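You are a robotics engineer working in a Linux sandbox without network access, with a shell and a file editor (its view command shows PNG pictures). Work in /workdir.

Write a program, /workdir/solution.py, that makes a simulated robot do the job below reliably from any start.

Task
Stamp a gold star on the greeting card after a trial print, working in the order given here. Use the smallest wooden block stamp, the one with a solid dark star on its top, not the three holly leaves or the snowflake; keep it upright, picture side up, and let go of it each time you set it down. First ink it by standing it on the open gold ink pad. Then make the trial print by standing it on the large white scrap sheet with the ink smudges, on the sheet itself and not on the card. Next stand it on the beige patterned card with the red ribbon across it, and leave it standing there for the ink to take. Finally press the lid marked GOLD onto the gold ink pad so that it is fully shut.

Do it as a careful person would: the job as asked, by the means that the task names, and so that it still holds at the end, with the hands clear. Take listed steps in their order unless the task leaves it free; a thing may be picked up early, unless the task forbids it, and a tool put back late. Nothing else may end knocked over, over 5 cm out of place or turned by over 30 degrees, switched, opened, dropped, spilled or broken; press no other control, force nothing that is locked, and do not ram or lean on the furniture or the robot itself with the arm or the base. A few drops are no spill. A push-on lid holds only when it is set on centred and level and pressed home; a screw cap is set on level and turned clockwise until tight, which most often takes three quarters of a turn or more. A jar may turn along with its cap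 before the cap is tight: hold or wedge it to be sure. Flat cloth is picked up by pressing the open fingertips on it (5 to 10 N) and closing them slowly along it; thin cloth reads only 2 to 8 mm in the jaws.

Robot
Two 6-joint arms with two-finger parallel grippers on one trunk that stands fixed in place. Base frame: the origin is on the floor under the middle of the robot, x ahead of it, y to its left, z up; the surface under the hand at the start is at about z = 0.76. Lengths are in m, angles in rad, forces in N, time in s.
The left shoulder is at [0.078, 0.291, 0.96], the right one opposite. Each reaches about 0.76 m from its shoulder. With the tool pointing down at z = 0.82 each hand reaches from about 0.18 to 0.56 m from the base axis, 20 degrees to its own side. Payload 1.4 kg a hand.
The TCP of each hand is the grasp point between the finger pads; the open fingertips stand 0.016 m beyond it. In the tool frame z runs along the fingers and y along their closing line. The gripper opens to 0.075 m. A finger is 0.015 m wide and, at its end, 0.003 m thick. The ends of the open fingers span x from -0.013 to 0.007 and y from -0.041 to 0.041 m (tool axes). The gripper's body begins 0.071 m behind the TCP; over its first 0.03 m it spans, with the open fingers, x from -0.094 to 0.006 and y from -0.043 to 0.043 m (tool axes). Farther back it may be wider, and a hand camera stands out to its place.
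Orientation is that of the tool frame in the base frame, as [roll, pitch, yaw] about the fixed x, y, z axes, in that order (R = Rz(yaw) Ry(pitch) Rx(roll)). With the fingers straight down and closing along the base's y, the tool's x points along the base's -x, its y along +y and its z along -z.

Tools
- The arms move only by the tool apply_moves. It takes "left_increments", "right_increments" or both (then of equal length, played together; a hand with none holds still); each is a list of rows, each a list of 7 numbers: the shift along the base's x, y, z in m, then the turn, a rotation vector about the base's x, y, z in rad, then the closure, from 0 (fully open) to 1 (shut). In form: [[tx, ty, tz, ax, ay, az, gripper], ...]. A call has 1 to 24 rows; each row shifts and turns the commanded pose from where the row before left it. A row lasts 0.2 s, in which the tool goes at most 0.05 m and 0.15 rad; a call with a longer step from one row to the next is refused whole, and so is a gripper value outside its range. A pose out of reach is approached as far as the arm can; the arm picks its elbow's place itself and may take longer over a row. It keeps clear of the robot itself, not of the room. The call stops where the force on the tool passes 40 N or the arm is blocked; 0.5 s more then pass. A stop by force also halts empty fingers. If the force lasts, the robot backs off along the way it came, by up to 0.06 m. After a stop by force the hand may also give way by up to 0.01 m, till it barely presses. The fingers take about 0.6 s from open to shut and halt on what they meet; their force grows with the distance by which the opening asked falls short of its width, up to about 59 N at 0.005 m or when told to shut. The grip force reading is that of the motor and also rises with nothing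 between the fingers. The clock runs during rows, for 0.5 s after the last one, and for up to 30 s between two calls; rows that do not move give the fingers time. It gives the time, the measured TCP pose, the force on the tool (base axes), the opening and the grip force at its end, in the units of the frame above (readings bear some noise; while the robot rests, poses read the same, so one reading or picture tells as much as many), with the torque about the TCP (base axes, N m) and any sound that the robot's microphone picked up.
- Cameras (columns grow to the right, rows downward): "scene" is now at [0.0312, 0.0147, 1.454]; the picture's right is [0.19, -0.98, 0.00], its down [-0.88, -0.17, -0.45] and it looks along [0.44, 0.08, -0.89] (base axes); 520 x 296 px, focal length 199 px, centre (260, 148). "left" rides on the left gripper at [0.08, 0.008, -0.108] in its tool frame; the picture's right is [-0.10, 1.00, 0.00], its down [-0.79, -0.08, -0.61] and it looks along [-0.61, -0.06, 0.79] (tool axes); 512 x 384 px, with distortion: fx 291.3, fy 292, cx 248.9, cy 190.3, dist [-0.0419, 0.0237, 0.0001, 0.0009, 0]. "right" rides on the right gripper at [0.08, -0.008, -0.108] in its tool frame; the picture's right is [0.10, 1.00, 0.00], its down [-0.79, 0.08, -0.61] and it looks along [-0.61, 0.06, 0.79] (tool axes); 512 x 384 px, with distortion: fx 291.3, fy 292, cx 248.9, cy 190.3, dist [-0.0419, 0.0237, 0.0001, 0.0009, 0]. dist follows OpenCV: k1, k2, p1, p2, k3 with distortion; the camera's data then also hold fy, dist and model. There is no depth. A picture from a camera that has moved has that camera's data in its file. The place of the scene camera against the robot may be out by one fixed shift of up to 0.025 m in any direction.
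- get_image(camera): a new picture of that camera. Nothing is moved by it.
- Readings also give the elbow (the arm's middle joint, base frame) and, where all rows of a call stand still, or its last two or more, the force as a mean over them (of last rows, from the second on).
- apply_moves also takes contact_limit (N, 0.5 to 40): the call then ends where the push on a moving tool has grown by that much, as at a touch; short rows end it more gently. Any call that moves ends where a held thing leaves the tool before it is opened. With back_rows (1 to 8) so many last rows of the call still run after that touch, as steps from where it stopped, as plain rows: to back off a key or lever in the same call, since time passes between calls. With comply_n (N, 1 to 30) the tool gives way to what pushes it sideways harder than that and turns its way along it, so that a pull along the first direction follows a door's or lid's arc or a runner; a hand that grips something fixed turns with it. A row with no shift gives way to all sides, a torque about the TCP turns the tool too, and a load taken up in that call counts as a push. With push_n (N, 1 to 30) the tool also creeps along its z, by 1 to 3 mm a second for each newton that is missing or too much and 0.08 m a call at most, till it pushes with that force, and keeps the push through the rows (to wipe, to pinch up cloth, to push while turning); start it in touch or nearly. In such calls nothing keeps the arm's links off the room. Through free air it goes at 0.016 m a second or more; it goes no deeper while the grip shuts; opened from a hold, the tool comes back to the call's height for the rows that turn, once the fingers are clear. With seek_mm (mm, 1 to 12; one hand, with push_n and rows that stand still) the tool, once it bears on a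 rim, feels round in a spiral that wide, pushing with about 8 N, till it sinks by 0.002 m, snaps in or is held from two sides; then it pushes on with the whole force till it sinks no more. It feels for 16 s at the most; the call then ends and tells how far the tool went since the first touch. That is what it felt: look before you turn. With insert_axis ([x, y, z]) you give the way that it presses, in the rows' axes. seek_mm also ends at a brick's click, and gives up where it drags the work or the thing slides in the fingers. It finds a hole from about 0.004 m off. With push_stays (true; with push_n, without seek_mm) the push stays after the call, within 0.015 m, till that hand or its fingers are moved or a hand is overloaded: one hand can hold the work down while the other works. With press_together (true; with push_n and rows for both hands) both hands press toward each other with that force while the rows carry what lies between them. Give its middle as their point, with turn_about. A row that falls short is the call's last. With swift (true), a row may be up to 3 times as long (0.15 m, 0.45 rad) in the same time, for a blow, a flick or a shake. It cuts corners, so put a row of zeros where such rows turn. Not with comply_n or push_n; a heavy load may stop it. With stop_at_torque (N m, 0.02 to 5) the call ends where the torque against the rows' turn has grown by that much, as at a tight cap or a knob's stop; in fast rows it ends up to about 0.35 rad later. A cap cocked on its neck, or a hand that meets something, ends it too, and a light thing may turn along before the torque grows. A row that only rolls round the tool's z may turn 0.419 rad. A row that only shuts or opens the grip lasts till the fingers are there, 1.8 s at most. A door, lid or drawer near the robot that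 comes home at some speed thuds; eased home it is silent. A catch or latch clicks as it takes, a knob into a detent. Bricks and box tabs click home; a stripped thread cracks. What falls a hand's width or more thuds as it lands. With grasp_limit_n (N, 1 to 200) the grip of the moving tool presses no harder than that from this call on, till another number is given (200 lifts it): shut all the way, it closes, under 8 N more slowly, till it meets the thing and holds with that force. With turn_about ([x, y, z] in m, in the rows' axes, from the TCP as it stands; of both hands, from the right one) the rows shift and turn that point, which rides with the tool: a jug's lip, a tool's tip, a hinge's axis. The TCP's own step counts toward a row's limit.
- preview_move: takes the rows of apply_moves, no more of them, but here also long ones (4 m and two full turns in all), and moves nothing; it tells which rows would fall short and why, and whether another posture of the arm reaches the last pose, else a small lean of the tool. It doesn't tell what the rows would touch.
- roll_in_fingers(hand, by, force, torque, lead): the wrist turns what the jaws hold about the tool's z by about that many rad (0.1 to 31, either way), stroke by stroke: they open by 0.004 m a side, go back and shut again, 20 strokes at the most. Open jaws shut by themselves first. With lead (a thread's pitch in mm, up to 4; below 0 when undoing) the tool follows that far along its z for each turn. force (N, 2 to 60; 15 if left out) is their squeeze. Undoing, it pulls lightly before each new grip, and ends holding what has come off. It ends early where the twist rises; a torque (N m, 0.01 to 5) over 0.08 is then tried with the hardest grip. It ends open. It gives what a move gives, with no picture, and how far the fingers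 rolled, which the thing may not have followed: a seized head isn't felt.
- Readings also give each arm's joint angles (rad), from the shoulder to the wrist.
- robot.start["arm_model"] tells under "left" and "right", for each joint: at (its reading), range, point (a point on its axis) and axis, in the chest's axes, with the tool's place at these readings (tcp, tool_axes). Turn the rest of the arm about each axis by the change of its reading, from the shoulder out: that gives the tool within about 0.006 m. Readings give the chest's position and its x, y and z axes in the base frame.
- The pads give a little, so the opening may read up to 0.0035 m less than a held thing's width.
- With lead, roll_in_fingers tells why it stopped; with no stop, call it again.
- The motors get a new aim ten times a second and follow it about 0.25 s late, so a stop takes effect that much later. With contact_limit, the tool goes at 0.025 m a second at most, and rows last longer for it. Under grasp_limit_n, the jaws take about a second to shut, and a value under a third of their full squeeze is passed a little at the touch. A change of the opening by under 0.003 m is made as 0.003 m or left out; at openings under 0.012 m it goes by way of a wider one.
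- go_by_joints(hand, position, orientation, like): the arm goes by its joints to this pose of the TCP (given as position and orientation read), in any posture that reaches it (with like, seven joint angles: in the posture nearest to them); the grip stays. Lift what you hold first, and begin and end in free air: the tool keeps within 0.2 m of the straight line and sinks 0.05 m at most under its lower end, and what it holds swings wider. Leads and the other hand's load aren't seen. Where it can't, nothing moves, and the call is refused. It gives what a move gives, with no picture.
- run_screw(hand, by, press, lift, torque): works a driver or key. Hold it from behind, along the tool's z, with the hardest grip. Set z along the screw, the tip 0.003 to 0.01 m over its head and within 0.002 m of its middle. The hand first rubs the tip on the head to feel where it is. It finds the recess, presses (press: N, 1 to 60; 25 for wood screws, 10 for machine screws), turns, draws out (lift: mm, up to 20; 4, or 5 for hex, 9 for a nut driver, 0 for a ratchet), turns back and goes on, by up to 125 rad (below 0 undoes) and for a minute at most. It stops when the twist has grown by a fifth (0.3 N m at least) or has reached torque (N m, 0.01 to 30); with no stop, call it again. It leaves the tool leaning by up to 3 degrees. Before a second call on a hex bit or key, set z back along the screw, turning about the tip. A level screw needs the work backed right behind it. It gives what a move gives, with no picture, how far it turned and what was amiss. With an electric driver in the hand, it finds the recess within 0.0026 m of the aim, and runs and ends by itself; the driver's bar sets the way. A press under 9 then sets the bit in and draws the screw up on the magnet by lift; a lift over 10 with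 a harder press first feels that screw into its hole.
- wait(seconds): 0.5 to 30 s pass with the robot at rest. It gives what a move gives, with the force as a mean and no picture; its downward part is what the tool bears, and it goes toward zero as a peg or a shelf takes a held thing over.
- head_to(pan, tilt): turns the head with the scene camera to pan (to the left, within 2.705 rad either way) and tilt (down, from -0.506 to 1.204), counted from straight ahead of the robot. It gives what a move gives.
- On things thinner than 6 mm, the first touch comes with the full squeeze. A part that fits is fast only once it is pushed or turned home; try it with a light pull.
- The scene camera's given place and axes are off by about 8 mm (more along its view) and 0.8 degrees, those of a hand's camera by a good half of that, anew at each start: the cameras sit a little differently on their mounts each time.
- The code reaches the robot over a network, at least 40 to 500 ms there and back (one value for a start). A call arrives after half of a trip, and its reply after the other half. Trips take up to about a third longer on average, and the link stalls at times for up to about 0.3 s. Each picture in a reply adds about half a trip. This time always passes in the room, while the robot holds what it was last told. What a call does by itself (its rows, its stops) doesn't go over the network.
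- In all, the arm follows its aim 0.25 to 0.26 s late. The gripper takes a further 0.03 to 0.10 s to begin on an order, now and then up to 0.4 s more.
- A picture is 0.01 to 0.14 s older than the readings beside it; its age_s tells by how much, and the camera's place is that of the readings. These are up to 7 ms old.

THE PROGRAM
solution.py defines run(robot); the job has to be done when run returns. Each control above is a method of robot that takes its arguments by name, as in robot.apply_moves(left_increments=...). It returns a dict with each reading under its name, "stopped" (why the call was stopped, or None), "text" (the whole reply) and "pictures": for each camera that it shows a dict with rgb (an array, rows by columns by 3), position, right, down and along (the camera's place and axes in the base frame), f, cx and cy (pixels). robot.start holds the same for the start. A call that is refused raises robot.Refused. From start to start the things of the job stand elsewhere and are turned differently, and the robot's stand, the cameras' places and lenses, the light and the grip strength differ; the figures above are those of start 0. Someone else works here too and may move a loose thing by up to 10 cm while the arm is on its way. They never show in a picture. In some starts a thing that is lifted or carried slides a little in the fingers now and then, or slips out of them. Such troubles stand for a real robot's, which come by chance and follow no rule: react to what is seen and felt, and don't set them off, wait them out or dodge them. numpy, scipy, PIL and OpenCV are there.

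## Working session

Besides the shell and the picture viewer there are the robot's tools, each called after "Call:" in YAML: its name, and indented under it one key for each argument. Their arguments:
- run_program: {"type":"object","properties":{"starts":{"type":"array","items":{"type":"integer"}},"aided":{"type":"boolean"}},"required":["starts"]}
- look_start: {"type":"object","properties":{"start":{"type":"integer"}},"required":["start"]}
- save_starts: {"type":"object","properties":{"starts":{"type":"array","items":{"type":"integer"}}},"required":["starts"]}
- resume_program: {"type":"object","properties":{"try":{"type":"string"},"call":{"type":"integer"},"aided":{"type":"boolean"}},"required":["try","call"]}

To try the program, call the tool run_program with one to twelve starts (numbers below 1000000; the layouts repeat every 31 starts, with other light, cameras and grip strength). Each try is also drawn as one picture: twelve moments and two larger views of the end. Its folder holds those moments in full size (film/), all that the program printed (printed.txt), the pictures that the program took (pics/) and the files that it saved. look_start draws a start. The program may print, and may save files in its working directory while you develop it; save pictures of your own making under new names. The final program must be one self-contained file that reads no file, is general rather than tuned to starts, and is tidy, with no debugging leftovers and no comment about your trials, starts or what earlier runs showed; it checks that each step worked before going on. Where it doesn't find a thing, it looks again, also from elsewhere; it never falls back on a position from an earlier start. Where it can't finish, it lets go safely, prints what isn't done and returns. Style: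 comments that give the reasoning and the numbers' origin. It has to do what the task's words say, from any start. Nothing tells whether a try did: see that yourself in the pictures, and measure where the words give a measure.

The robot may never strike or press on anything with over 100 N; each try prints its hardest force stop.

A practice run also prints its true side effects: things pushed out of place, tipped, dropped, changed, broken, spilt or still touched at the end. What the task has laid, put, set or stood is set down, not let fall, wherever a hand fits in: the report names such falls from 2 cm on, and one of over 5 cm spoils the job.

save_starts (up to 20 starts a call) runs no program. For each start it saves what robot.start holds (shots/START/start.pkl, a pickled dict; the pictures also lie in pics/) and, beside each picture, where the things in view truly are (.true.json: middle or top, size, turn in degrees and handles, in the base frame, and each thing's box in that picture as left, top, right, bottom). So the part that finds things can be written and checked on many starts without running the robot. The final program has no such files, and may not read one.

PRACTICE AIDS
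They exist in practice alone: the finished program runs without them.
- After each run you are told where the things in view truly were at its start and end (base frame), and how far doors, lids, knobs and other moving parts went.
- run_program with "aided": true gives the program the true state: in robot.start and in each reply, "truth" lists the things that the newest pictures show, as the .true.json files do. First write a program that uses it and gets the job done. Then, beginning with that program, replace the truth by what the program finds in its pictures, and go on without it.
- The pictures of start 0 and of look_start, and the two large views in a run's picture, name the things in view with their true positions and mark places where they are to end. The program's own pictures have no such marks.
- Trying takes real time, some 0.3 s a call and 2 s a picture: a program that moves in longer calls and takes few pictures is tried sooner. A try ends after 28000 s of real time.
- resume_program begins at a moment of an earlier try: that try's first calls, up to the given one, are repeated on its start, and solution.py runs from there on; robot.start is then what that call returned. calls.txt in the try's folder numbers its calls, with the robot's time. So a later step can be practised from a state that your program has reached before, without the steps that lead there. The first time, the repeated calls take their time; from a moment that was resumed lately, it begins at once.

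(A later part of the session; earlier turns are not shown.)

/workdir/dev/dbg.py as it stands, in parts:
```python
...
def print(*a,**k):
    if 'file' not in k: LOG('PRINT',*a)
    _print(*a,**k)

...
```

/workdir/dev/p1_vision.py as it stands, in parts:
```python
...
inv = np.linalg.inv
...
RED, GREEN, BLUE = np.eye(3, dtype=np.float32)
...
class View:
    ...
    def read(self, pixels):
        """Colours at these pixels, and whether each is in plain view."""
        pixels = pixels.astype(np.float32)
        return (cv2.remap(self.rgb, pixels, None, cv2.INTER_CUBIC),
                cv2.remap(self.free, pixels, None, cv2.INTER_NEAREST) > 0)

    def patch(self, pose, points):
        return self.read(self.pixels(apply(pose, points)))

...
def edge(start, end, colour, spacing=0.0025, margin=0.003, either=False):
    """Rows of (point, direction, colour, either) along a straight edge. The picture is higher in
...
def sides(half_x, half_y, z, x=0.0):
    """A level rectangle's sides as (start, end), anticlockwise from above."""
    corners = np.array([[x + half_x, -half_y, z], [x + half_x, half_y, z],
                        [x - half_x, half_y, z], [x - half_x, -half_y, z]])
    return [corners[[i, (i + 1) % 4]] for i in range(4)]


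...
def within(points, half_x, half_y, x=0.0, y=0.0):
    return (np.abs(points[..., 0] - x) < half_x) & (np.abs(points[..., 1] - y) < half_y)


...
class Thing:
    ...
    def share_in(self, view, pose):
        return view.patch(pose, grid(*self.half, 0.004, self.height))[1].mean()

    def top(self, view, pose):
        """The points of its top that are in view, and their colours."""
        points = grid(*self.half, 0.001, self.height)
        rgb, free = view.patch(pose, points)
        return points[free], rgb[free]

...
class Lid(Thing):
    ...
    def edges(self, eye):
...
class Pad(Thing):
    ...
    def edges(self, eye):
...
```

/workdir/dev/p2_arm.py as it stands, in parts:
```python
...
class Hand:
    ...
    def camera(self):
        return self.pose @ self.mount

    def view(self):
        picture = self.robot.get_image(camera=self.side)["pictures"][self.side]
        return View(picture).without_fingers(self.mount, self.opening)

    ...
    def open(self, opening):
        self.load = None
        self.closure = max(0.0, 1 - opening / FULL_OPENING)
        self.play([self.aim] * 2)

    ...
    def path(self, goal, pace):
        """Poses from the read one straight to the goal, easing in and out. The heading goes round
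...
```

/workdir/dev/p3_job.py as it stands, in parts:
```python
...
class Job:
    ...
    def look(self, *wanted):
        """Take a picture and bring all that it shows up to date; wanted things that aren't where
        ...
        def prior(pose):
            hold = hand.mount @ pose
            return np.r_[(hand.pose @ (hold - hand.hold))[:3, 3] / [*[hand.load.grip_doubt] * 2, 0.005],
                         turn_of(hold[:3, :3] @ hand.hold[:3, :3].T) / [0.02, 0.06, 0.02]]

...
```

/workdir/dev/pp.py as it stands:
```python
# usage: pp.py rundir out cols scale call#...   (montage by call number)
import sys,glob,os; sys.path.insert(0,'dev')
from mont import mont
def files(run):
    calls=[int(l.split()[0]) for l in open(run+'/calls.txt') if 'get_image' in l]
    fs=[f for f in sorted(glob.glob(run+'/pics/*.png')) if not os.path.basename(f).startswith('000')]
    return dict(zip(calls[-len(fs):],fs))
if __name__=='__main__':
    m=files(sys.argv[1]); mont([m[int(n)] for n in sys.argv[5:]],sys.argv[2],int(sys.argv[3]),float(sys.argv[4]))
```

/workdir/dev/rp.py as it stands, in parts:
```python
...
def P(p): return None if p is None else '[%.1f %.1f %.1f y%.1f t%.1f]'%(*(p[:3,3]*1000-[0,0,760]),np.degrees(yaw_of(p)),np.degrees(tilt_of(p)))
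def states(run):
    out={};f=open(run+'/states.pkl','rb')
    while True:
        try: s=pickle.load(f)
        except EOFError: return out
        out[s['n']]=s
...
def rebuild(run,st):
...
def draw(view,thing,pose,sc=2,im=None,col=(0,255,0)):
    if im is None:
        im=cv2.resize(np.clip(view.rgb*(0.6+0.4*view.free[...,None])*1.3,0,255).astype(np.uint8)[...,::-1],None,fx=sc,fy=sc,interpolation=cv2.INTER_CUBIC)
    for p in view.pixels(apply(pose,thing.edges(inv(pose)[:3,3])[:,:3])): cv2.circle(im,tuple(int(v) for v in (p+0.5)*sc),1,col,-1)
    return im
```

View /tmp/m.png

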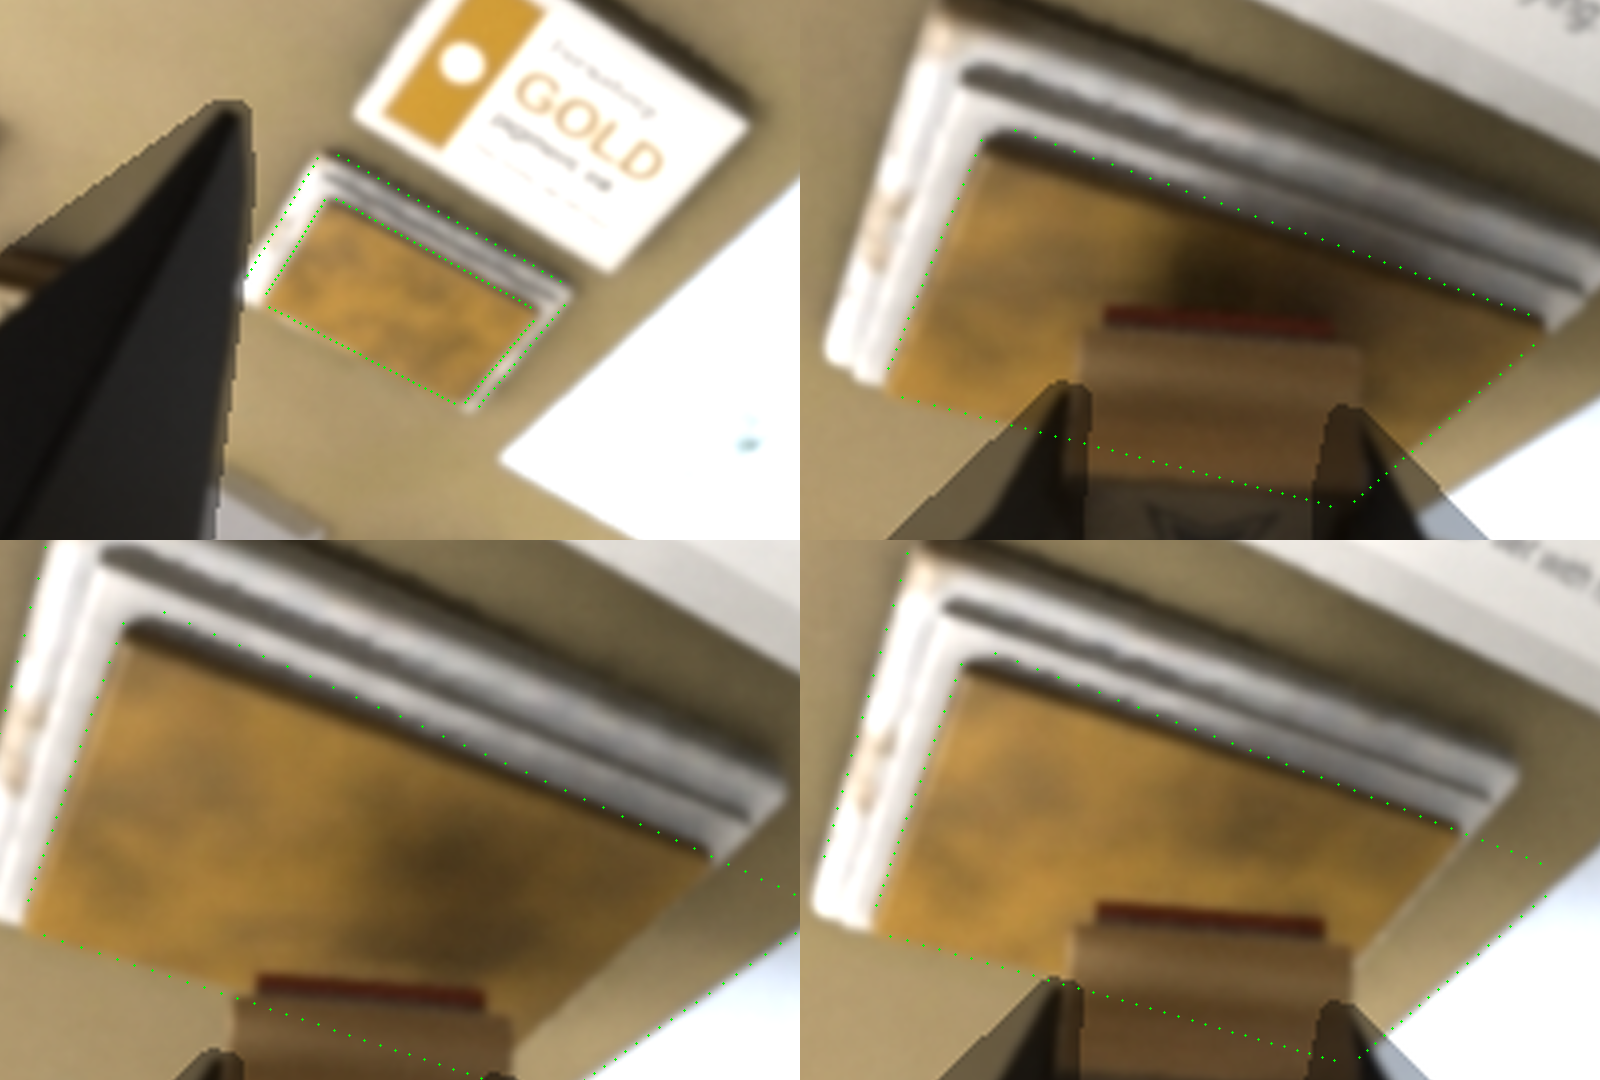

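```bash
cd /workdir && cat > /tmp/t2.py <<'E'
exec(open('/workdir/dev/rp.py').read())
run='runs/026_start24';S=states(run);ims=[]
fe=fit_edges
def fit_edges(view,pose,edges,prior,reaches):
    r=fe(view,pose,edges,prior,reaches)
    if edges.__self__ is j.pad:
        print('   ',reaches[0],P(h.camera@r[0]),'met %.2f seen %.2f'%r[1:],'prior',np.round(prior(r[0]),1),'share %.2f'%j.pad.share_in(view,r[0]))
        out.append(r[0])
    return r
for n in (26,28):
    st=S[n];j,w=rebuild(run,st);h=j.hand;v=h.view();cam0=h.camera;out=[]
    ok=j.look(*w)
    print(n,ok,P(j.pad.pose))
for pose in (inv(cam0)@st['poses']['pad'],out[0]):
    im=draw(v,j.pad,pose,4)
    ims.append(im[:640,500:1500])
cv2.imwrite('/tmp/m.png',np.hstack(ims[:2]))
for n in sorted(S)[:14]: print(n,np.degrees(S[n]['sag']),round(S[n]['drop']*1000,1),S[n]['gauged'])
E
python3 /tmp/t2.py; cat dev/t_rp.py
```

```text
    5 [499.6 -70.7 -19.1 y96.6 t1.8] met 0.43 seen 0.84 prior [-0.4 -0.  -0.  -1.3] share 0.92
    14 [501.6 -73.3 11.9 y94.3 t8.1] met 0.78 seen 0.70 prior [ 1.7 -0.6 -0.9  0.8] share 0.63
    14 [501.7 -73.3 11.9 y94.3 t8.2] met 0.78 seen 0.70 prior [ 1.7 -0.6 -0.9  0.8] share 0.63
    14 [483.1 -72.7 6.8 y95.7 t0.3] met 0.62 seen 0.79 prior [-0.1 -0.  -0.   0.5] share 0.85
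    14 [482.5 -72.7 7.0 y95.7 t0.9] met 0.62 seen 0.79 prior [-0.2  0.1  0.1  0.5] share 0.85
    14 [563.9 -61.1 -60.2 y95.0 t10.5] met 0.45 seen 0.79 prior [ 1.6 -1.1 -1.7 -4. ] share 0.79
    14 [508.9 -71.1 8.9 y95.5 t2.4] met 0.87 seen 0.68 prior [ 0.6 -0.1 -0.2  0.6] share 0.57
26 True [508.9 -71.1 8.9 y95.5 t2.4]
    5 [508.3 -73.5 9.3 y95.0 t2.7] met 0.80 seen 0.80 prior [ 0.7 -0.  -0.   0.6] share 0.82
    14 [508.3 -73.5 9.3 y95.0 t2.7] met 0.80 seen 0.80 prior [ 0.7 -0.  -0.   0.6] share 0.82
    14 [501.3 -60.8 14.3 y93.1 t4.1] met 0.53 seen 0.78 prior [0.6 0.3 0.8 1. ] share 0.82
    14 [492.1 -75.6 26.1 y96.5 t6.1] met 0.84 seen 0.81 prior [-0.9  0.4  1.1  1.7] share 0.82
    14 [508.3 -73.5 9.3 y95.0 t2.7] met 0.82 seen 0.80 prior [ 0.7 -0.  -0.   0.6] share 0.82
    14 [508.3 -73.5 9.3 y95.0 t2.7] met 0.80 seen 0.80 prior [ 0.7 -0.  -0.1  0.6] share 0.82
    14 [508.3 -73.5 9.3 y95.0 t2.7] met 0.79 seen 0.80 prior [ 0.7 -0.  -0.   0.6] share 0.82
    14 [492.1 -75.6 26.1 y96.5 t6.1] met 0.87 seen 0.81 prior [-0.9  0.4  1.1  1.7] share 0.82
28 True [496.9 -76.2 0.0 y96.6 t0.0]
7 [0. 0. 0.] 0.0 False
8 [-3.06 -0.93  0.  ] -4.9 False
10 [-3.26 -0.67  0.  ] -4.9 False
11 [-3.37 -0.67  0.  ] -4.9 False
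13 [-3.5  -0.58  0.  ] -5.0 False
14 [-2.79  0.89  0.  ] -12.5 False
18 [-2.88  0.96  0.  ] -12.9 False
20 [-2.88  0.96  0.  ] -12.9 False
23 [-2.88  0.96  0.  ] -12.9 False
26 [-2.88  0.96  0.  ] -12.9 False
28 [-2.88  0.96  0.  ] -12.9 False
30 [-6.23 -4.14  0.  ] 12.2 True
32 [-7.83 -4.75  0.  ] 19.8 True
39 [-7.97 -5.05  0.  ] 18.3 True
# replay looks of runs; print those whose outcome differs / fails. usage: t_rp.py filter run...
import sys;flt=sys.argv[1];runs=sys.argv[2:]
exec(open('dev/rp.py').read())
import time
for run in runs:
    for n,st in states(run).items():
        if not eval(flt): continue
        j,w=rebuild(run,st);t=time.time()
        try: ok=j.look(*w)
        except Trouble as e: ok=str(e)
        print(run[5:],n,st['ok'],'->',ok,*['%s %s was %s %s'%(k,P(getattr(j,k).pose),P(st['after'][k]),np.round(np.array(getattr(getattr(j,k),'quality',()),float),2)) for k in st['wanted']],'hold %s %s'%(j.hand.hold[:3,3]*1000,np.round(np.array(j.hand.load.quality,float),2)[:2]) if st['load'] else '','%.1fs'%(time.time()-t))
```

View /tmp/m.png

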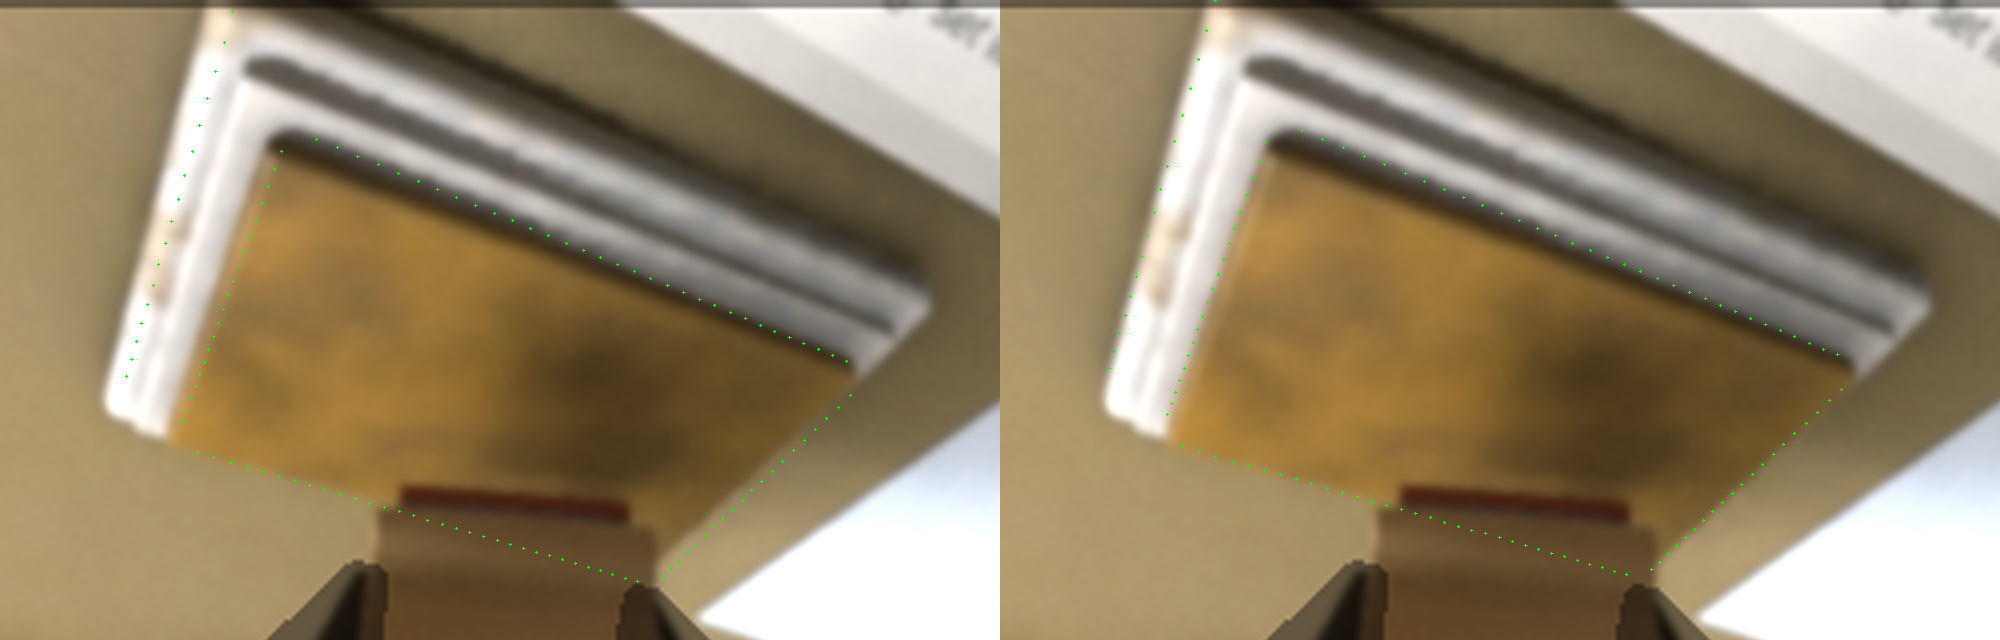

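```bash
cd /workdir && nproc && cat > /tmp/t3.py <<'E'
exec(open('/workdir/dev/rp.py').read())
import glob
from multiprocessing import Pool
def red(rgb): return np.log((rgb @ RED + 5).clip(1) / (rgb @ BLUE + 5).clip(1))
def work(run):
    out=[]
    for n,st in states(run).items():
        a,b=st['after']['pad'],st['poses']['pad']
        if a is None or (b is not None and np.allclose(a,b)): continue
        j,w=rebuild(run,st);h=j.hand;rec=[]
        s0=Pad.shows
        def sh(self,view,pose):
            r=s0(self,view,pose)
            if r:
                pts,rgb=self.top(view,pose);ink=within(pts,0.037,0.023);m=np.median(red(rgb[ink]))
                rr=[]
                for side in sides(0.037,0.023,self.height):
                    p=edge(*side,RED,0.002)[:,None,:3];c,f=view.patch(pose,p)
                    if f.sum()>5: rr.append(np.median(red(c[f]))/m)
                rec.append((n,round(m,2),np.round(rr,2).tolist(),round(float(np.percentile(red(rgb[ink]),8)/m),2),round(self.quality[0],2),round(np.linalg.norm(pose[:3,3]),2),round(self.quality[-2],2)))
            return r
        Pad.shows=sh
        try: j.look(*w)
        except Trouble: pass
        Pad.shows=s0
        out+=[(run[-11:],)+r for r in rec]
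    return out
runs=[r for r in sorted(glob.glob('runs/01[789]_*')+glob.glob('runs/026_*')) if os.path.exists(r+'/states.pkl')] if (os:=__import__('os')) else 0
with Pool(4) as p: R=sum(p.map(work,runs),[])
pickle.dump(R,open('/tmp/R.pkl','wb'))
print(len(R))
for r in sorted(R,key=lambda r:min(r[3]+[9]))[:28]: print(r)
print(np.percentile([r[2] for r in R],[0,5,50,95]))
E
python3 /tmp/t3.py 2>&1 | sed 's/np.float[0-9]*//g'
```

```text
2
multiprocessing.pool.RemoteTraceback: 
"""
Traceback (most recent call last):
  File "/tmp/t3.py", line 23, in work
    try: j.look(*w)
         ~~~~~~^^^^
  File "<string>", line 901, in look
  File "<string>", line 938, in sight_blank
TypeError: 'NoneType' object is not subscriptable
"""

The above exception was the direct cause of the following exception:

Traceback (most recent call last):
  File "/tmp/t3.py", line 29, in <module>
    with Pool(4) as p: R=sum(p.map(work,runs),[])
                             ~~~~~^^^^^^^^^^^
TypeError: 'NoneType' object is not subscriptable
```

```bash
cd /workdir && sed -i 's/try: j.look(\*w)/try: j.look(*[t for t in w if t is not j.blank])/; s/Pool(4)/Pool(2)/' /tmp/t3.py && time python3 /tmp/t3.py 2>&1 | sed 's/np.float[0-9]*//g'
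```

```text
379
('/019_start8', 135, (0.77), [0.20000000298023224, 1.0299999713897705, 1.0800000429153442, 0.800000011920929], 0.86, (0.95), (0.18), 0.85)
('/026_start8', 151, (0.75), [0.20999999344348907, 1.0499999523162842, 1.1200000047683716, 0.7900000214576721], 0.85, (0.93), (0.18), 0.85)
('/026_start8', 148, (0.88), [0.33000001311302185, 0.9800000190734863, 0.9700000286102295, 0.8600000143051147], 0.87, (0.88), (0.19), 0.91)
('/019_start8', 132, (0.87), [0.3400000035762787, 0.9800000190734863, 0.9700000286102295, 0.8500000238418579], 0.87, (0.89), (0.19), 0.91)
('026_start24', 32, (0.9), [0.4300000071525574, 0.9599999785423279, 0.9599999785423279, 0.8700000047683716], 0.48, (0.83), (0.17), 0.86)
('026_start24', 32, (0.9), [0.4300000071525574, 0.9599999785423279, 0.9599999785423279, 0.8799999952316284], 0.48, (0.84), (0.17), 0.86)
('/026_start8', 146, (0.94), [0.4300000071525574, 0.9900000095367432, 0.9800000190734863, 0.8700000047683716], 0.88, (0.85), (0.21), 0.92)
('026_start24', 28, (0.88), [0.4399999976158142, 1.0, 0.9700000286102295, 0.8600000143051147], 0.49, (0.84), (0.15), 0.85)
('026_start24', 28, (0.88), [0.4399999976158142, 1.0, 0.9700000286102295, 0.8600000143051147], 0.49, (0.87), (0.15), 0.86)
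('026_start24', 30, (0.91), [0.4399999976158142, 0.9800000190734863, 0.9300000071525574, 0.6700000166893005], 0.47, (0.72), (0.17), 0.86)
('026_start24', 30, (0.91), [0.4399999976158142, 0.9800000190734863, 0.9300000071525574, 0.6800000071525574], 0.47, (0.73), (0.17), 0.86)
('/019_start8', 130, (0.95), [0.46000000834465027, 1.0099999904632568, 0.9900000095367432, 0.8899999856948853], 0.87, (0.84), (0.21), 0.93)
('/018_start3', 52, (0.87), [0.9700000286102295, 1.0199999809265137, 0.5600000023841858, 1.0], 0.84, (0.96), (0.2), 0.91)
('/019_start6', 134, (0.84), [0.8799999952316284, 0.5899999737739563, 1.159999966621399], 0.67, (1.0), (0.18), 0.91)
('/018_start3', 54, (0.89), [0.8799999952316284, 1.0099999904632568, 0.6200000047683716, 1.0499999523162842], 0.84, (0.96), (0.18), 0.92)
('/019_start2', 119, (0.56), [1.1799999475479126, 0.8600000143051147, 0.6499999761581421, 0.8999999761581421], 0.81, (0.83), (0.3), 0.87)
('019_start21', 106, (0.63), [1.100000023841858, 0.9800000190734863, 0.6499999761581421, 0.9200000166893005], 0.76, (0.81), (0.29), 0.82)
('/018_start2', 163, (0.98), [0.8700000047683716, 0.9599999785423279, 0.6600000262260437, 0.9900000095367432], 0.83, (0.97), (0.16), 0.91)
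('/019_start2', 109, (0.5), [1.149999976158142, 0.8899999856948853, 0.6600000262260437, 0.9300000071525574], 0.75, (0.82), (0.37), 0.85)
('019_start21', 82, (0.49), [1.190000057220459, 0.949999988079071, 0.6600000262260437], 0.72, (0.79), (0.36), 0.82)
('/019_start2', 121, (0.47), [1.190000057220459, 0.8999999761581421, 0.6700000166893005, 0.9300000071525574], 0.75, (0.81), (0.36), 0.84)
('026_start22', 17, (0.8), [0.6899999976158142, 0.9599999785423279, 0.9700000286102295, 0.9200000166893005], 0.87, (0.96), (0.24), 0.89)
('026_start22', 19, (0.8), [0.6899999976158142, 0.9800000190734863, 0.9900000095367432, 0.9300000071525574], 0.87, (0.98), (0.24), 0.89)
('/019_start6', 111, (0.29), [0.8500000238418579, 0.699999988079071, 1.2999999523162842, 1.1699999570846558], 0.73, (0.71), (0.35), 0.76)
('026_start22', 22, (0.72), [0.699999988079071, 0.9700000286102295, 0.9900000095367432, 0.9599999785423279], 0.87, (0.97), (0.24), 0.74)
('/019_start8', 45, (0.91), [0.9599999785423279, 0.9900000095367432, 0.9200000166893005, 0.7099999785423279], 0.86, (0.9), (0.36), 0.94)
('/026_start8', 14, (0.94), [0.9300000071525574, 0.9599999785423279, 0.8600000143051147, 0.7099999785423279], 0.88, (0.94), (0.36), 0.95)
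('/019_start6', 105, (0.42), [0.8399999737739563, 0.7200000286102295, 1.1200000047683716, 1.149999976158142], 0.79, (0.89), (0.36), 0.86)
[0.29 0.5  0.86 0.98]
real	8m15.151s
user	8m53.893s
sys	0m3.664s
```

```bash
cd /workdir; ls; wc -l dev/*.py; cat dev/build.sh; cat dev/p3_job.py
```

```text
dev
pics
runs
shots
solution.py
start0
view
    77 dev/dbg.py
    31 dev/kin.py
    15 dev/mont.py
   453 dev/p1_old.py
   563 dev/p1_vision.py
   271 dev/p2_arm.py
   494 dev/p3_job.py
     9 dev/pp.py
    20 dev/res.py
    28 dev/rp.py
    24 dev/t_col.py
    14 dev/t_hold.py
    20 dev/t_hold2.py
    16 dev/t_lag.py
    22 dev/t_letter.py
    29 dev/t_lip.py
    23 dev/t_mount.py
    18 dev/t_pad.py
    43 dev/t_pad2.py
    23 dev/t_pad3.py
    12 dev/t_pad4.py
    24 dev/t_reach.py
    11 dev/t_rp.py
    15 dev/t_star.py
    24 dev/t_star2.py
    45 dev/t_things.py
    20 dev/t_wall.py
     7 dev/util.py
    66 dev/v0.py
     4 dev/x1.py
    25 dev/x2.py
  2446 total
#!/bin/bash
# usage: build.sh parts...
cd /workdir; cat dev/p1_vision.py dev/p2_arm.py "$@" > solution.py; python3 -c "import ast;ast.parse(open('solution.py').read())"


# ---------------------------------------------------------------- the job

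CARRY = 0.038      # height of a carried thing's foot: 14 mm over the other stamps, and no higher
LEANS = (0.0, 0.15, 0.3, 0.42, 0.52, -0.15, -0.3)
ATTEMPTS = 8


class Grip(NamedTuple):
    hand: Hand
    heading: float
    lean: float
    forward: float  # of the thing's middle from the fingertips

    def on(self, thing, pose):
        """The tool's pose on the thing in this pose: square to it, nearest to the heading."""
        heading = self.heading + wrap(yaw_of(pose) - self.heading, thing.grip_period)
        tips = apply(pose, [0, 0, thing.grip_height + corner_drop(self.lean)]) - self.forward * toward(heading)
        return stance(tips, heading, self.lean)

    def peek(self, thing):
        """The shift that lets the camera see 2 cm of the sponge past a held lid, which else hides
        the pad. A leaning camera sees under the lid and needs less."""
        return shift(*toward(self.heading) * (0.022 - 0.035 * self.lean) * isinstance(thing, Lid))

    def resembles(self, other):
        return abs(wrap(self.heading - other.heading, np.pi)) < 0.5 and self.forward == other.forward


class Job:
    def __init__(self, robot):
        self.robot = robot
        self.hands = self.right, self.left = Hand(robot, "right"), Hand(robot, "left")
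        self.hand = self.right  # the one at work; the other is parked
        self.stamp, self.pad, self.lid, self.card, self.blank = Stamp(), Pad(), Lid(), Card(), Blank()
        self.on_table = [self.lid, self.pad, self.card]  # these can gauge a hand
        self.failed = []    # grips that didn't get hold of the thing
        self.homes = {}     # where each thing last stood well, to put it back
        self.presses = 0    # tries to shut the lid since it was laid on

    # ------------------------------------------------------------ looking

    def ground(self, place):
        """Height of what a stamp at this place stands on."""
        return TABLE_Z + max([0.0] + [thing.height for thing in self.on_table if thing.covers(place)])

    def look(self, *wanted):
        """Take a picture and bring all that it shows up to date; wanted things that aren't where
        they were are searched for in it. True if all of these were found."""
        hand = self.hand
        view = hand.view()
        if hand.load:
            self.check_load(view)
            view = view.without(inv(hand.mount) @ hand.hold, hand.load.corners())
        beside = view
        if self.stamp.pose is not None and hand.load is not self.stamp:
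            beside = view.without(inv(hand.camera) @ self.stamp.pose, self.stamp.corners())
        # The nearest thing gauges the hand best, and the rest are then fitted with that gauge.
        flat = sorted((self.lid, self.pad, self.card),
                      key=lambda thing: 1.0 if thing.pose is None else apart(thing.pose, hand.pose))
        found = []
        for thing in flat + [self.stamp]:
            if thing is not hand.load and self.sight(view if thing is self.stamp else beside, thing,
                                                     thing in wanted, may_gauge=not found):
                found.append(thing)
        if self.blank in wanted and self.sight_blank(beside):
            found.append(self.blank)
        return all(thing in found for thing in wanted)

    def sight(self, view, thing, search, may_gauge):
        hand = self.hand
        guesses = []
        if thing.pose is not None and thing.share_in(view, inv(hand.camera) @ thing.pose) > (0.08 if search else 0.6):
            guesses = [thing.pose]
        if search:
            guesses = itertools.chain(guesses, thing.guesses(view, hand.camera, TABLE_Z))
        for guess in guesses:
            if thing is self.stamp:
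                prior = hand.expecting(self.ground(guess[:3, 3]), 0.008, 0.002)
            elif thing in self.on_table:
                prior = hand.expecting(TABLE_Z)
            else:
                prior = hand.expecting(guess[2, 3], 0.1, 0.01)
            pose = thing.fit(view, inv(hand.camera) @ guess, prior, expected=search and guess is thing.pose)
            # From farther than 0.45 m a pixel is too coarse to tell the things apart.
            if pose is None or np.linalg.norm(pose[:3, 3]) > 0.45:
                continue
            if may_gauge and thing in self.on_table and thing.share_in(view, pose) > 0.6:
                hand.gauge(pose)
            thing.pose = hand.camera @ pose
            return True
        return False

    def sight_blank(self, view):
        """Choose the place for the trial print that both arms reach best; on the way there, keep
        to it while it is still good."""
        hand, blank, others = self.hand, self.blank, (self.lid, self.pad, self.card)
        if hand.load:
            points, room, shown = blank.survey(view, hand.camera, blank.pose[:3, 3], others)
            cost = np.linalg.norm(points - blank.pose[:3, 3], axis=2)
            good = (room > 0.034) & (shown > 0.25) & (cost < 0.025)  # the stamp's corners reach 23 mm
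        if not hand.load or not good.any():
            points, room, shown = blank.survey(view, hand.camera, self.card.pose[:3, 3], others)
            cost = np.max([np.linalg.norm(points - each.arm.points[0], axis=2) for each in self.hands], 0)
            good = (room > 0.044) & (shown > 0.9)
        if good.any():
            blank.pose = frame(place=points[good][np.argmin(cost[good])])
        return good.any()

    def check_load(self, view):
        """See how the thing sits in the fingers: it can slide down and swing between the pads,
        but not twist."""
        hand = self.hand

        def prior(pose):
            hold = hand.mount @ pose
            return np.r_[(hand.pose @ (hold - hand.hold))[:3, 3] / [*[hand.load.grip_doubt] * 2, 0.005],
                         turn_of(hold[:3, :3] @ hand.hold[:3, :3].T) / [0.02, 0.06, 0.02]]

        if not hand.holds():
            raise Trouble(f"{hand.load.name} isn't in the fingers")
        pose = hand.load.fit(view, inv(hand.mount) @ hand.hold, prior, expected=True)
        if pose is not None:
            hand.hold = hand.mount @ pose
        hand.load.pose = hand.pose @ hand.hold

    def travel(self, hand, target):
        """Bring an empty hand to a pose over the table, the other one out of its way."""
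        if hand is not self.hand:
            self.hand.park()
        self.hand, hand.parked = hand, False
        hand.rise(0.06)
        hand.glide(target)

    def vantages(self, hand, thing):
        """Where to look from: over the thing's last place, then all over the table with both hands."""
        if thing is self.blank:  # the sheet lies under the card; look at its near part first
            back = toward(hand.arm.bearing(self.card.pose))
            for distance in (0.18, 0.08):
                yield hand, hand.over(self.card.pose[:3, 3] - distance * back, 0.18)
        elif thing.pose is not None:
            for height, swing in ((0.11, 0.0), (0.18, 0.0), (0.15, 0.9), (0.15, -0.9)):
                yield hand, hand.over(thing.pose[:3, 3], height, swing)
        for swing in (0.0, 0.8):
            for x, y in ((0.34, -0.12), (0.46, -0.14), (0.36, 0.08), (0.48, 0.0), (0.32, -0.25), (0.46, -0.25)):
                yield self.right, self.right.over(np.array([x, y, TABLE_Z]), 0.19, swing)
            for x, y in ((0.34, 0.18), (0.46, 0.16), (0.36, -0.04), (0.48, 0.04)):
                yield self.left, self.left.over(np.array([x, y, TABLE_Z]), 0.19, -swing)

    def find(self, thing, hand):
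        if thing is self.blank and self.card.pose is None:
            self.find(self.card, hand)
        for hand, pose in self.vantages(hand, thing):
            if pose is not None:
                self.travel(hand, pose)
                unknown = [other for other in (*self.on_table, self.stamp) if other.pose is None]
                if unknown:
                    self.look(*unknown)
                if self.look(thing):
                    return
        raise Defeat(f"{thing.name} was not found")

    # ------------------------------------------------------------ carrying

    def seat(self, thing, place, yaw):
        """The thing's pose when set down; only the lid has to be square to its place."""
        if thing is self.lid and place is self.pad:
            yaw += wrap(yaw_of(place.pose) - yaw, np.pi)
            return upright(apply(place.pose, [0, 0, place.ledge]), yaw)
        return upright(apply(place.pose, [0, 0, place.height]), yaw)

    def crowding(self, thing, pose):
        """How far the open fingertips in this pose are from having 6 mm of room, from 0 to 1."""
        tips = np.array([[x, y * (thing.grip_opening / 2 + 0.002), 0.016] for x in (-0.01, 0.006) for y in (-1, 1)])
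        others = [other for other in (self.lid, self.pad, self.stamp)
                  if other is not thing and not other.covers(thing.pose[:3, 3])]
        return np.mean([any(other.covers(apply(pose, tips), margin).any() for other in others)
                        for margin in (0.0, 0.002, 0.004, 0.006)])

    def plan(self, thing, place):
        """The grip that takes the thing and sets it on its place with most ease, at both ends."""
        def merit(grip, pose):
            arm, tool = grip.hand.arm, grip.on(thing, pose)
            ease = min(arm.ease(tool), arm.ease(grip.peek(thing) @ raised(tool, 0.045)))
            return ease - 0.1 * abs(wrap(grip.heading - arm.bearing(tool))) if ease > 0.1 else -np.inf

        plans = []
        for hand, lean, forward in itertools.product(self.hands, LEANS, thing.grip_places):
            takings = [Grip(hand, heading, lean, forward)
                       for heading in yaw_of(thing.pose) + np.arange(0, 6.2, thing.grip_period)]
            taking_merit, taking = max(((merit(grip, thing.pose) - 2 * self.crowding(thing, grip.on(thing, thing.pose))
                                         - sum(map(grip.resembles, self.failed)), grip) for grip in takings),
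                                       key=lambda pair: pair[0])
            if taking_merit == -np.inf:
                continue
            for swing in (-1.5, 0.0, 1.5):
                seat = self.seat(thing, place, hand.arm.bearing(place.pose) + swing)
                setting = taking._replace(heading=yaw_of(seat))
                cost = 0.5 * abs(lean) + 10 * abs(forward) + 0.1 * (hand is not self.hand)
                plans.append((taking_merit + merit(setting, seat) - cost, taking, setting))
        best = max(plans, key=lambda plan: plan[0], default=[-np.inf])
        if best[0] == -np.inf:
            raise Trouble(f"no hand reaches both {thing.name} and {place.name}")
        return best[1:]

    def close_in(self, thing, aim, height, tolerance, watch=True):
        """Glide to `height` over the tool pose that `aim` gives, looking at the thing after each
        move, until it is that near: the joints' friction leaves each move a millimetre or two off."""
        hand, held_up = self.hand, 0
        for slack in np.linspace(1, 2.2, 11):
            target = raised(aim(), height)
            if hand.arm.ease(hand.corrected(target, -1)) < 0.05:
                raise Trouble(f"{thing.name} is out of reach for this grip")
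            hand.glide(target, 0.012)
            if watch and not self.look(thing):
                raise OutOfSight(f"{thing.name} is no longer where it was")
            target = raised(aim(), height)
            off = apply(target, TIPS) - apply(hand.pose, TIPS)
            twist = np.linalg.norm(between(hand.pose, target)[3:])
            if max(np.hypot(*off[:2]) / tolerance, abs(off[2]) / (0.002 + height / 6),
                   twist / (0.015 + 5 * tolerance)) < slack:
                return
            if np.hypot(*off[:2]) > 0.015 and tolerance < 0.005:
                raise OutOfSight(f"{thing.name} has been moved")
            held_up = held_up + 1 if off[2] < -0.006 else 0
            if held_up == 3:
                raise Trouble(f"something is in the way at {thing.name}")
        raise Trouble(f"the hand didn't settle at {thing.name}")

    def approach(self, thing, grip):
        """Bring the open fingers to just over the thing."""
        self.travel(grip.hand, raised(grip.on(thing, thing.pose), 0.06))
        grip.hand.open(thing.grip_opening)
        for height, tolerance in ((0.05, 0.008), (0.022, 0.002)):
            self.close_in(thing, lambda: grip.on(thing, thing.pose), height, tolerance)

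    def take(self, thing, grip):
        hand = grip.hand

        def aim():
            return grip.on(thing, thing.pose)

        self.approach(thing, grip)
        self.failed.append(grip)  # till it has proved good
        self.close_in(thing, aim, 0.0, 0.003, watch=False)  # from so low its top is seen too flat
        if not (thing is self.lid and self.lid_is_raised()):
            self.homes[thing] = thing.pose
        hand.shut(25)
        # The pads centre the thing and turn it square; along them it stays where it stood.
        hand.load, hand.hold = thing, inv(aim()) @ thing.pose
        hand.hold[[0, 2], 3] = (inv(hand.pose) @ thing.pose)[[0, 2], 3]
        self.look()
        self.failed.clear()
        self.lift()

    def lift(self):
        hand = self.hand
        hand.rise(CARRY + apply(hand.pose, TIPS)[2] - (hand.pose @ hand.hold)[2, 3])

    def set_down(self, pose):
        """Lower the load, make sure by a light push that it bears, and let go."""
        hand = self.hand
        hand.glide(pose @ inv(hand.hold), 0.004)
        hand.press(3)
        hand.load.pose = hand.pose @ hand.hold
        hand.open(hand.load.grip_opening)
        hand.rise(0.08)

    def bring(self, place, grip):
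        """Carry the load to just over its place, and give the pose in which it is to stand there."""
        hand = self.hand
        thing = hand.load
        yaw = grip.heading + yaw_of(hand.pose @ hand.hold) - heading_of(hand.pose)

        def aim():
            return grip.peek(thing) @ self.seat(thing, place, yaw) @ inv(hand.hold)

        for _ in range(3):
            try:
                self.close_in(place, aim, TABLE_Z + CARRY - self.seat(thing, place, yaw)[2, 3], 0.008)
                # So low, the stamp's shadow would pass for something lying on the sheet.
                self.close_in(place, aim, thing.hover, 0.004, watch=place is not self.blank)
                return self.seat(thing, place, yaw)
            except OutOfSight:
                self.lift()
                self.look_round(place)
        raise Trouble(f"{place.name} keeps out of sight")

    def look_round(self, place):
        """Seek a place that has been moved by up to 10 cm, keeping the load low."""
        hand, middle = self.hand, self.hand.pose
        for ahead, aside in ((0, 0), (-0.06, 0), (-0.11, 0), (-0.04, 0.07), (-0.04, -0.07), (0.06, 0)):
            pose = shift(*turn(UP * heading_of(middle)) @ [ahead, aside, 0]) @ middle
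            if hand.arm.ease(pose) > 0.1:
                hand.glide(pose, 0.012)
                if self.look(place):
                    return
        raise Trouble(f"{place.name} is no longer where it was")

    def fetch(self, thing, place):
        """Look closely at both with the hand that will do it and take the thing. Gives the grip
        as it is to be at the place."""
        hand = self.hand
        for _ in range(3):
            if not (place is self.pad and self.lid_is_raised()):
                self.find(place, hand)
            self.find(thing, hand)
            taking, setting = self.plan(thing, place)
            hand = taking.hand
            if hand is self.hand:
                break
        self.take(thing, taking)
        return setting

    def recover(self):
        """Get the hand empty and up: what it still holds goes back to where it stood."""
        hand = self.hand
        if hand.load and hand.holds():
            home = self.homes[hand.load]
            self.lift()
            hand.glide(raised(home, TABLE_Z + CARRY - home[2, 3]) @ inv(hand.hold), 0.012)
            self.set_down(home)
        elif hand.closure == 1.0:
            hand.open(max(hand.opening + 0.008, 0.02))
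        hand.rise(0.08)

    # ------------------------------------------------------------ the stamp

    def stamp_is_on(self, place):
        """Look whether the stamp stands on its place, star up and clear of the place's edges."""
        if not self.look(self.stamp):
            self.find(self.stamp, self.hand)
        if place is not self.blank and not self.look(place):
            self.find(place, self.hand)
        return bool(place.covers(self.stamp.pose[:3, 3], -0.02)) and tilt_of(self.stamp.pose) < 0.1

    def stand_stamp(self, place):
        grip = self.fetch(self.stamp, place)
        self.set_down(self.bring(place, grip))
        self.robot.wait(seconds=2)  # for the ink
        if not self.stamp_is_on(place):
            raise Trouble(f"the stamp doesn't stand on {place.name}")

    def keep_stamp_on_card(self):
        self.find(self.card, self.hand)
        if not self.stamp_is_on(self.card):
            self.stand_stamp(self.card)

    # ------------------------------------------------------------ the lid

    def lid_is_raised(self):
        """Whether it was last seen on the pad or partly so: over the pad's place, or else clearly
        off the table, as when both have been moved."""
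        lid = self.lid
        return lid not in self.on_table and bool(self.pad.covers(lid.pose[:3, 3]) or lid.pose[2, 3] > TABLE_Z + 0.005)

    def lid_lies_square(self):
        """Whether easing can get it in: on the lip it tilts by up to 3 degrees, and with a wall
        on the sponge by 4 to 7."""
        return self.lid_is_raised() and tilt_of(self.lid.pose) < 0.12

    def under_lid(self):
        """The pad's pose as the lid on it gives it; unpressed, the lid's rim lies 9 to 10 mm high."""
        return upright(self.lid.pose[:3, 3] - 0.0095 * UP, yaw_of(self.lid.pose))

    def lay_lid(self):
        """Lay the lid on the pad's lip. The last stretch is blind, as the lid hides the pad."""
        grip = self.fetch(self.lid, self.pad)
        hand = self.hand
        self.on_table = [self.pad, self.card]
        seat = self.bring(self.pad, grip)
        for height in (self.lid.hover, 0.012, 0.009, 0.005):  # the lip stands 5 mm over the seat
            hand.glide(raised(seat, height) @ inv(hand.hold), 0.004)
        self.lid.pose = hand.pose @ hand.hold
        hand.open(FULL_OPENING)
        self.presses = 0
        return grip

    def pinch_lid(self, grip):
        """The lid has under 1 mm of play on the lip, less than the arm can aim. But lid and base
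        are equally wide, so a pinch round both squares them."""
        hand, lid = self.hand, self.lid
        # The base juts out under the lid's high side, so the fingers keep to that side. So slight
        # a tilt may be misread, and the second try takes the other one.
        aside = toward(grip.heading + np.pi / 2)
        aside *= np.sign(lid.pose[:3, 2] @ aside) * (0.0013 if self.presses == 1 else -0.0013)

        def aim():
            return shift(*aside) @ grip.on(lid, self.under_lid())

        self.close_in(lid, aim, 0.009, 0.0018)
        for _ in range(2):
            hand.glide(aim(), 0.004)
        hand.shut(10)
        hand.open(FULL_OPENING)

    def slide_lid(self, grip):
        """A lid that is off lengthwise hangs down at the end that juts out. Moved uphill by more
        than the 4.5 mm that it can be off, it meets the lip with that end and falls in."""
        hand, lid = self.hand, self.lid
        ahead = toward(grip.heading)
        slope = lid.pose[:3, 2] @ ahead
        if abs(slope) > 0.025 or self.presses:  # half the slope that it has on the lip
            self.close_in(lid, lambda: grip.on(lid, raised(self.under_lid(), 0.0105)), 0.0, 0.003)
            hand.shut(10)
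            goal = shift(*-0.006 * np.sign(slope) * ahead) @ raised(hand.pose, 0.0005)  # borne, not rubbed
            for _ in range(2):
                hand.glide(goal, 0.002)
            hand.open(FULL_OPENING)

    def press_lid(self):
        """Press its middle with the shut fingertips, as upright as the reach allows."""
        hand, lid = self.hand, self.lid
        hand.rise(0.06)
        if not self.look(lid):
            raise OutOfSight(f"{lid.name} is no longer where it was")
        bearing = hand.arm.bearing(lid.pose)

        def aim():
            return stance(apply(lid.pose, [0, 0, lid.height + corner_drop(lean)]), bearing, lean)

        for lean in np.arange(0, 0.7, 0.05):
            if min(hand.arm.ease(hand.corrected(raised(aim(), up), -1)) for up in (0.0, 0.04)) > 0.45:
                break
        hand.shut(25)
        self.close_in(lid, aim, 0.04, 0.008)
        self.close_in(lid, aim, 0.016, 0.004)
        hand.sink(apply(aim(), TIPS)[2])
        hand.press(24)  # push fits take 6 to 30 N, this one about 10
        hand.rise(0.07)

    def shut_pad(self):
        if any(hand.heard_snap for hand in self.hands):
            return
        self.find(self.lid, self.hand)
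        if self.lid_lies_square() and self.presses < 3:
            self.pad.pose = self.under_lid()
            grip = self.plan(self.lid, self.pad)[0]
            self.approach(self.lid, grip)
        else:
            grip = self.lay_lid()
            if not (self.look(self.lid) and self.lid_lies_square()):
                raise Trouble(f"{self.lid.name} doesn't lie square on the pad")
        self.pinch_lid(grip)
        self.slide_lid(grip)
        self.presses += 1
        self.press_lid()
        if not self.hand.heard_snap:
            raise Trouble(f"{self.lid.name} didn't snap home")

    # ------------------------------------------------------------ the whole

    def prepare(self):
        for hand in self.hands:
            first = View(self.robot.start["pictures"][hand.side])
            hand.park()
            mount = find_mount([first, hand.view()], hand.mount)
            hand.mount = hand.mount if mount is None else mount

    def withdraw(self):
        for hand in self.hands:
            hand.park()
            hand.open(FULL_OPENING)

    def attempt(self, step, *arguments):
        for _ in range(ATTEMPTS):
            try:
                self.recover()
                return step(*arguments)
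            except Trouble as trouble:
                print(f"Beginning again: {trouble}.")
        raise Defeat("it went wrong too often")


def run(robot):
    job = Job(robot)
    steps = [("ready the hands", job.prepare),
             ("ink the stamp", job.stand_stamp, job.pad),
             ("make the trial print", job.stand_stamp, job.blank),
             ("stamp the card", job.stand_stamp, job.card),
             ("shut the ink pad", job.shut_pad),
             ("see that the stamp is still on the card", job.keep_stamp_on_card)]
    try:
        while steps:
            job.attempt(*steps[0][1:])
            steps.pop(0)
        print("Done: the stamp stands on the card and the ink pad is shut.")
    except Defeat as defeat:
        print(f"Giving up, as {defeat}. Not done: {', '.join(step[0] for step in steps)}.")
    try:
        job.attempt(job.withdraw)
    except Defeat:
        print("The hands could not be withdrawn.")
```

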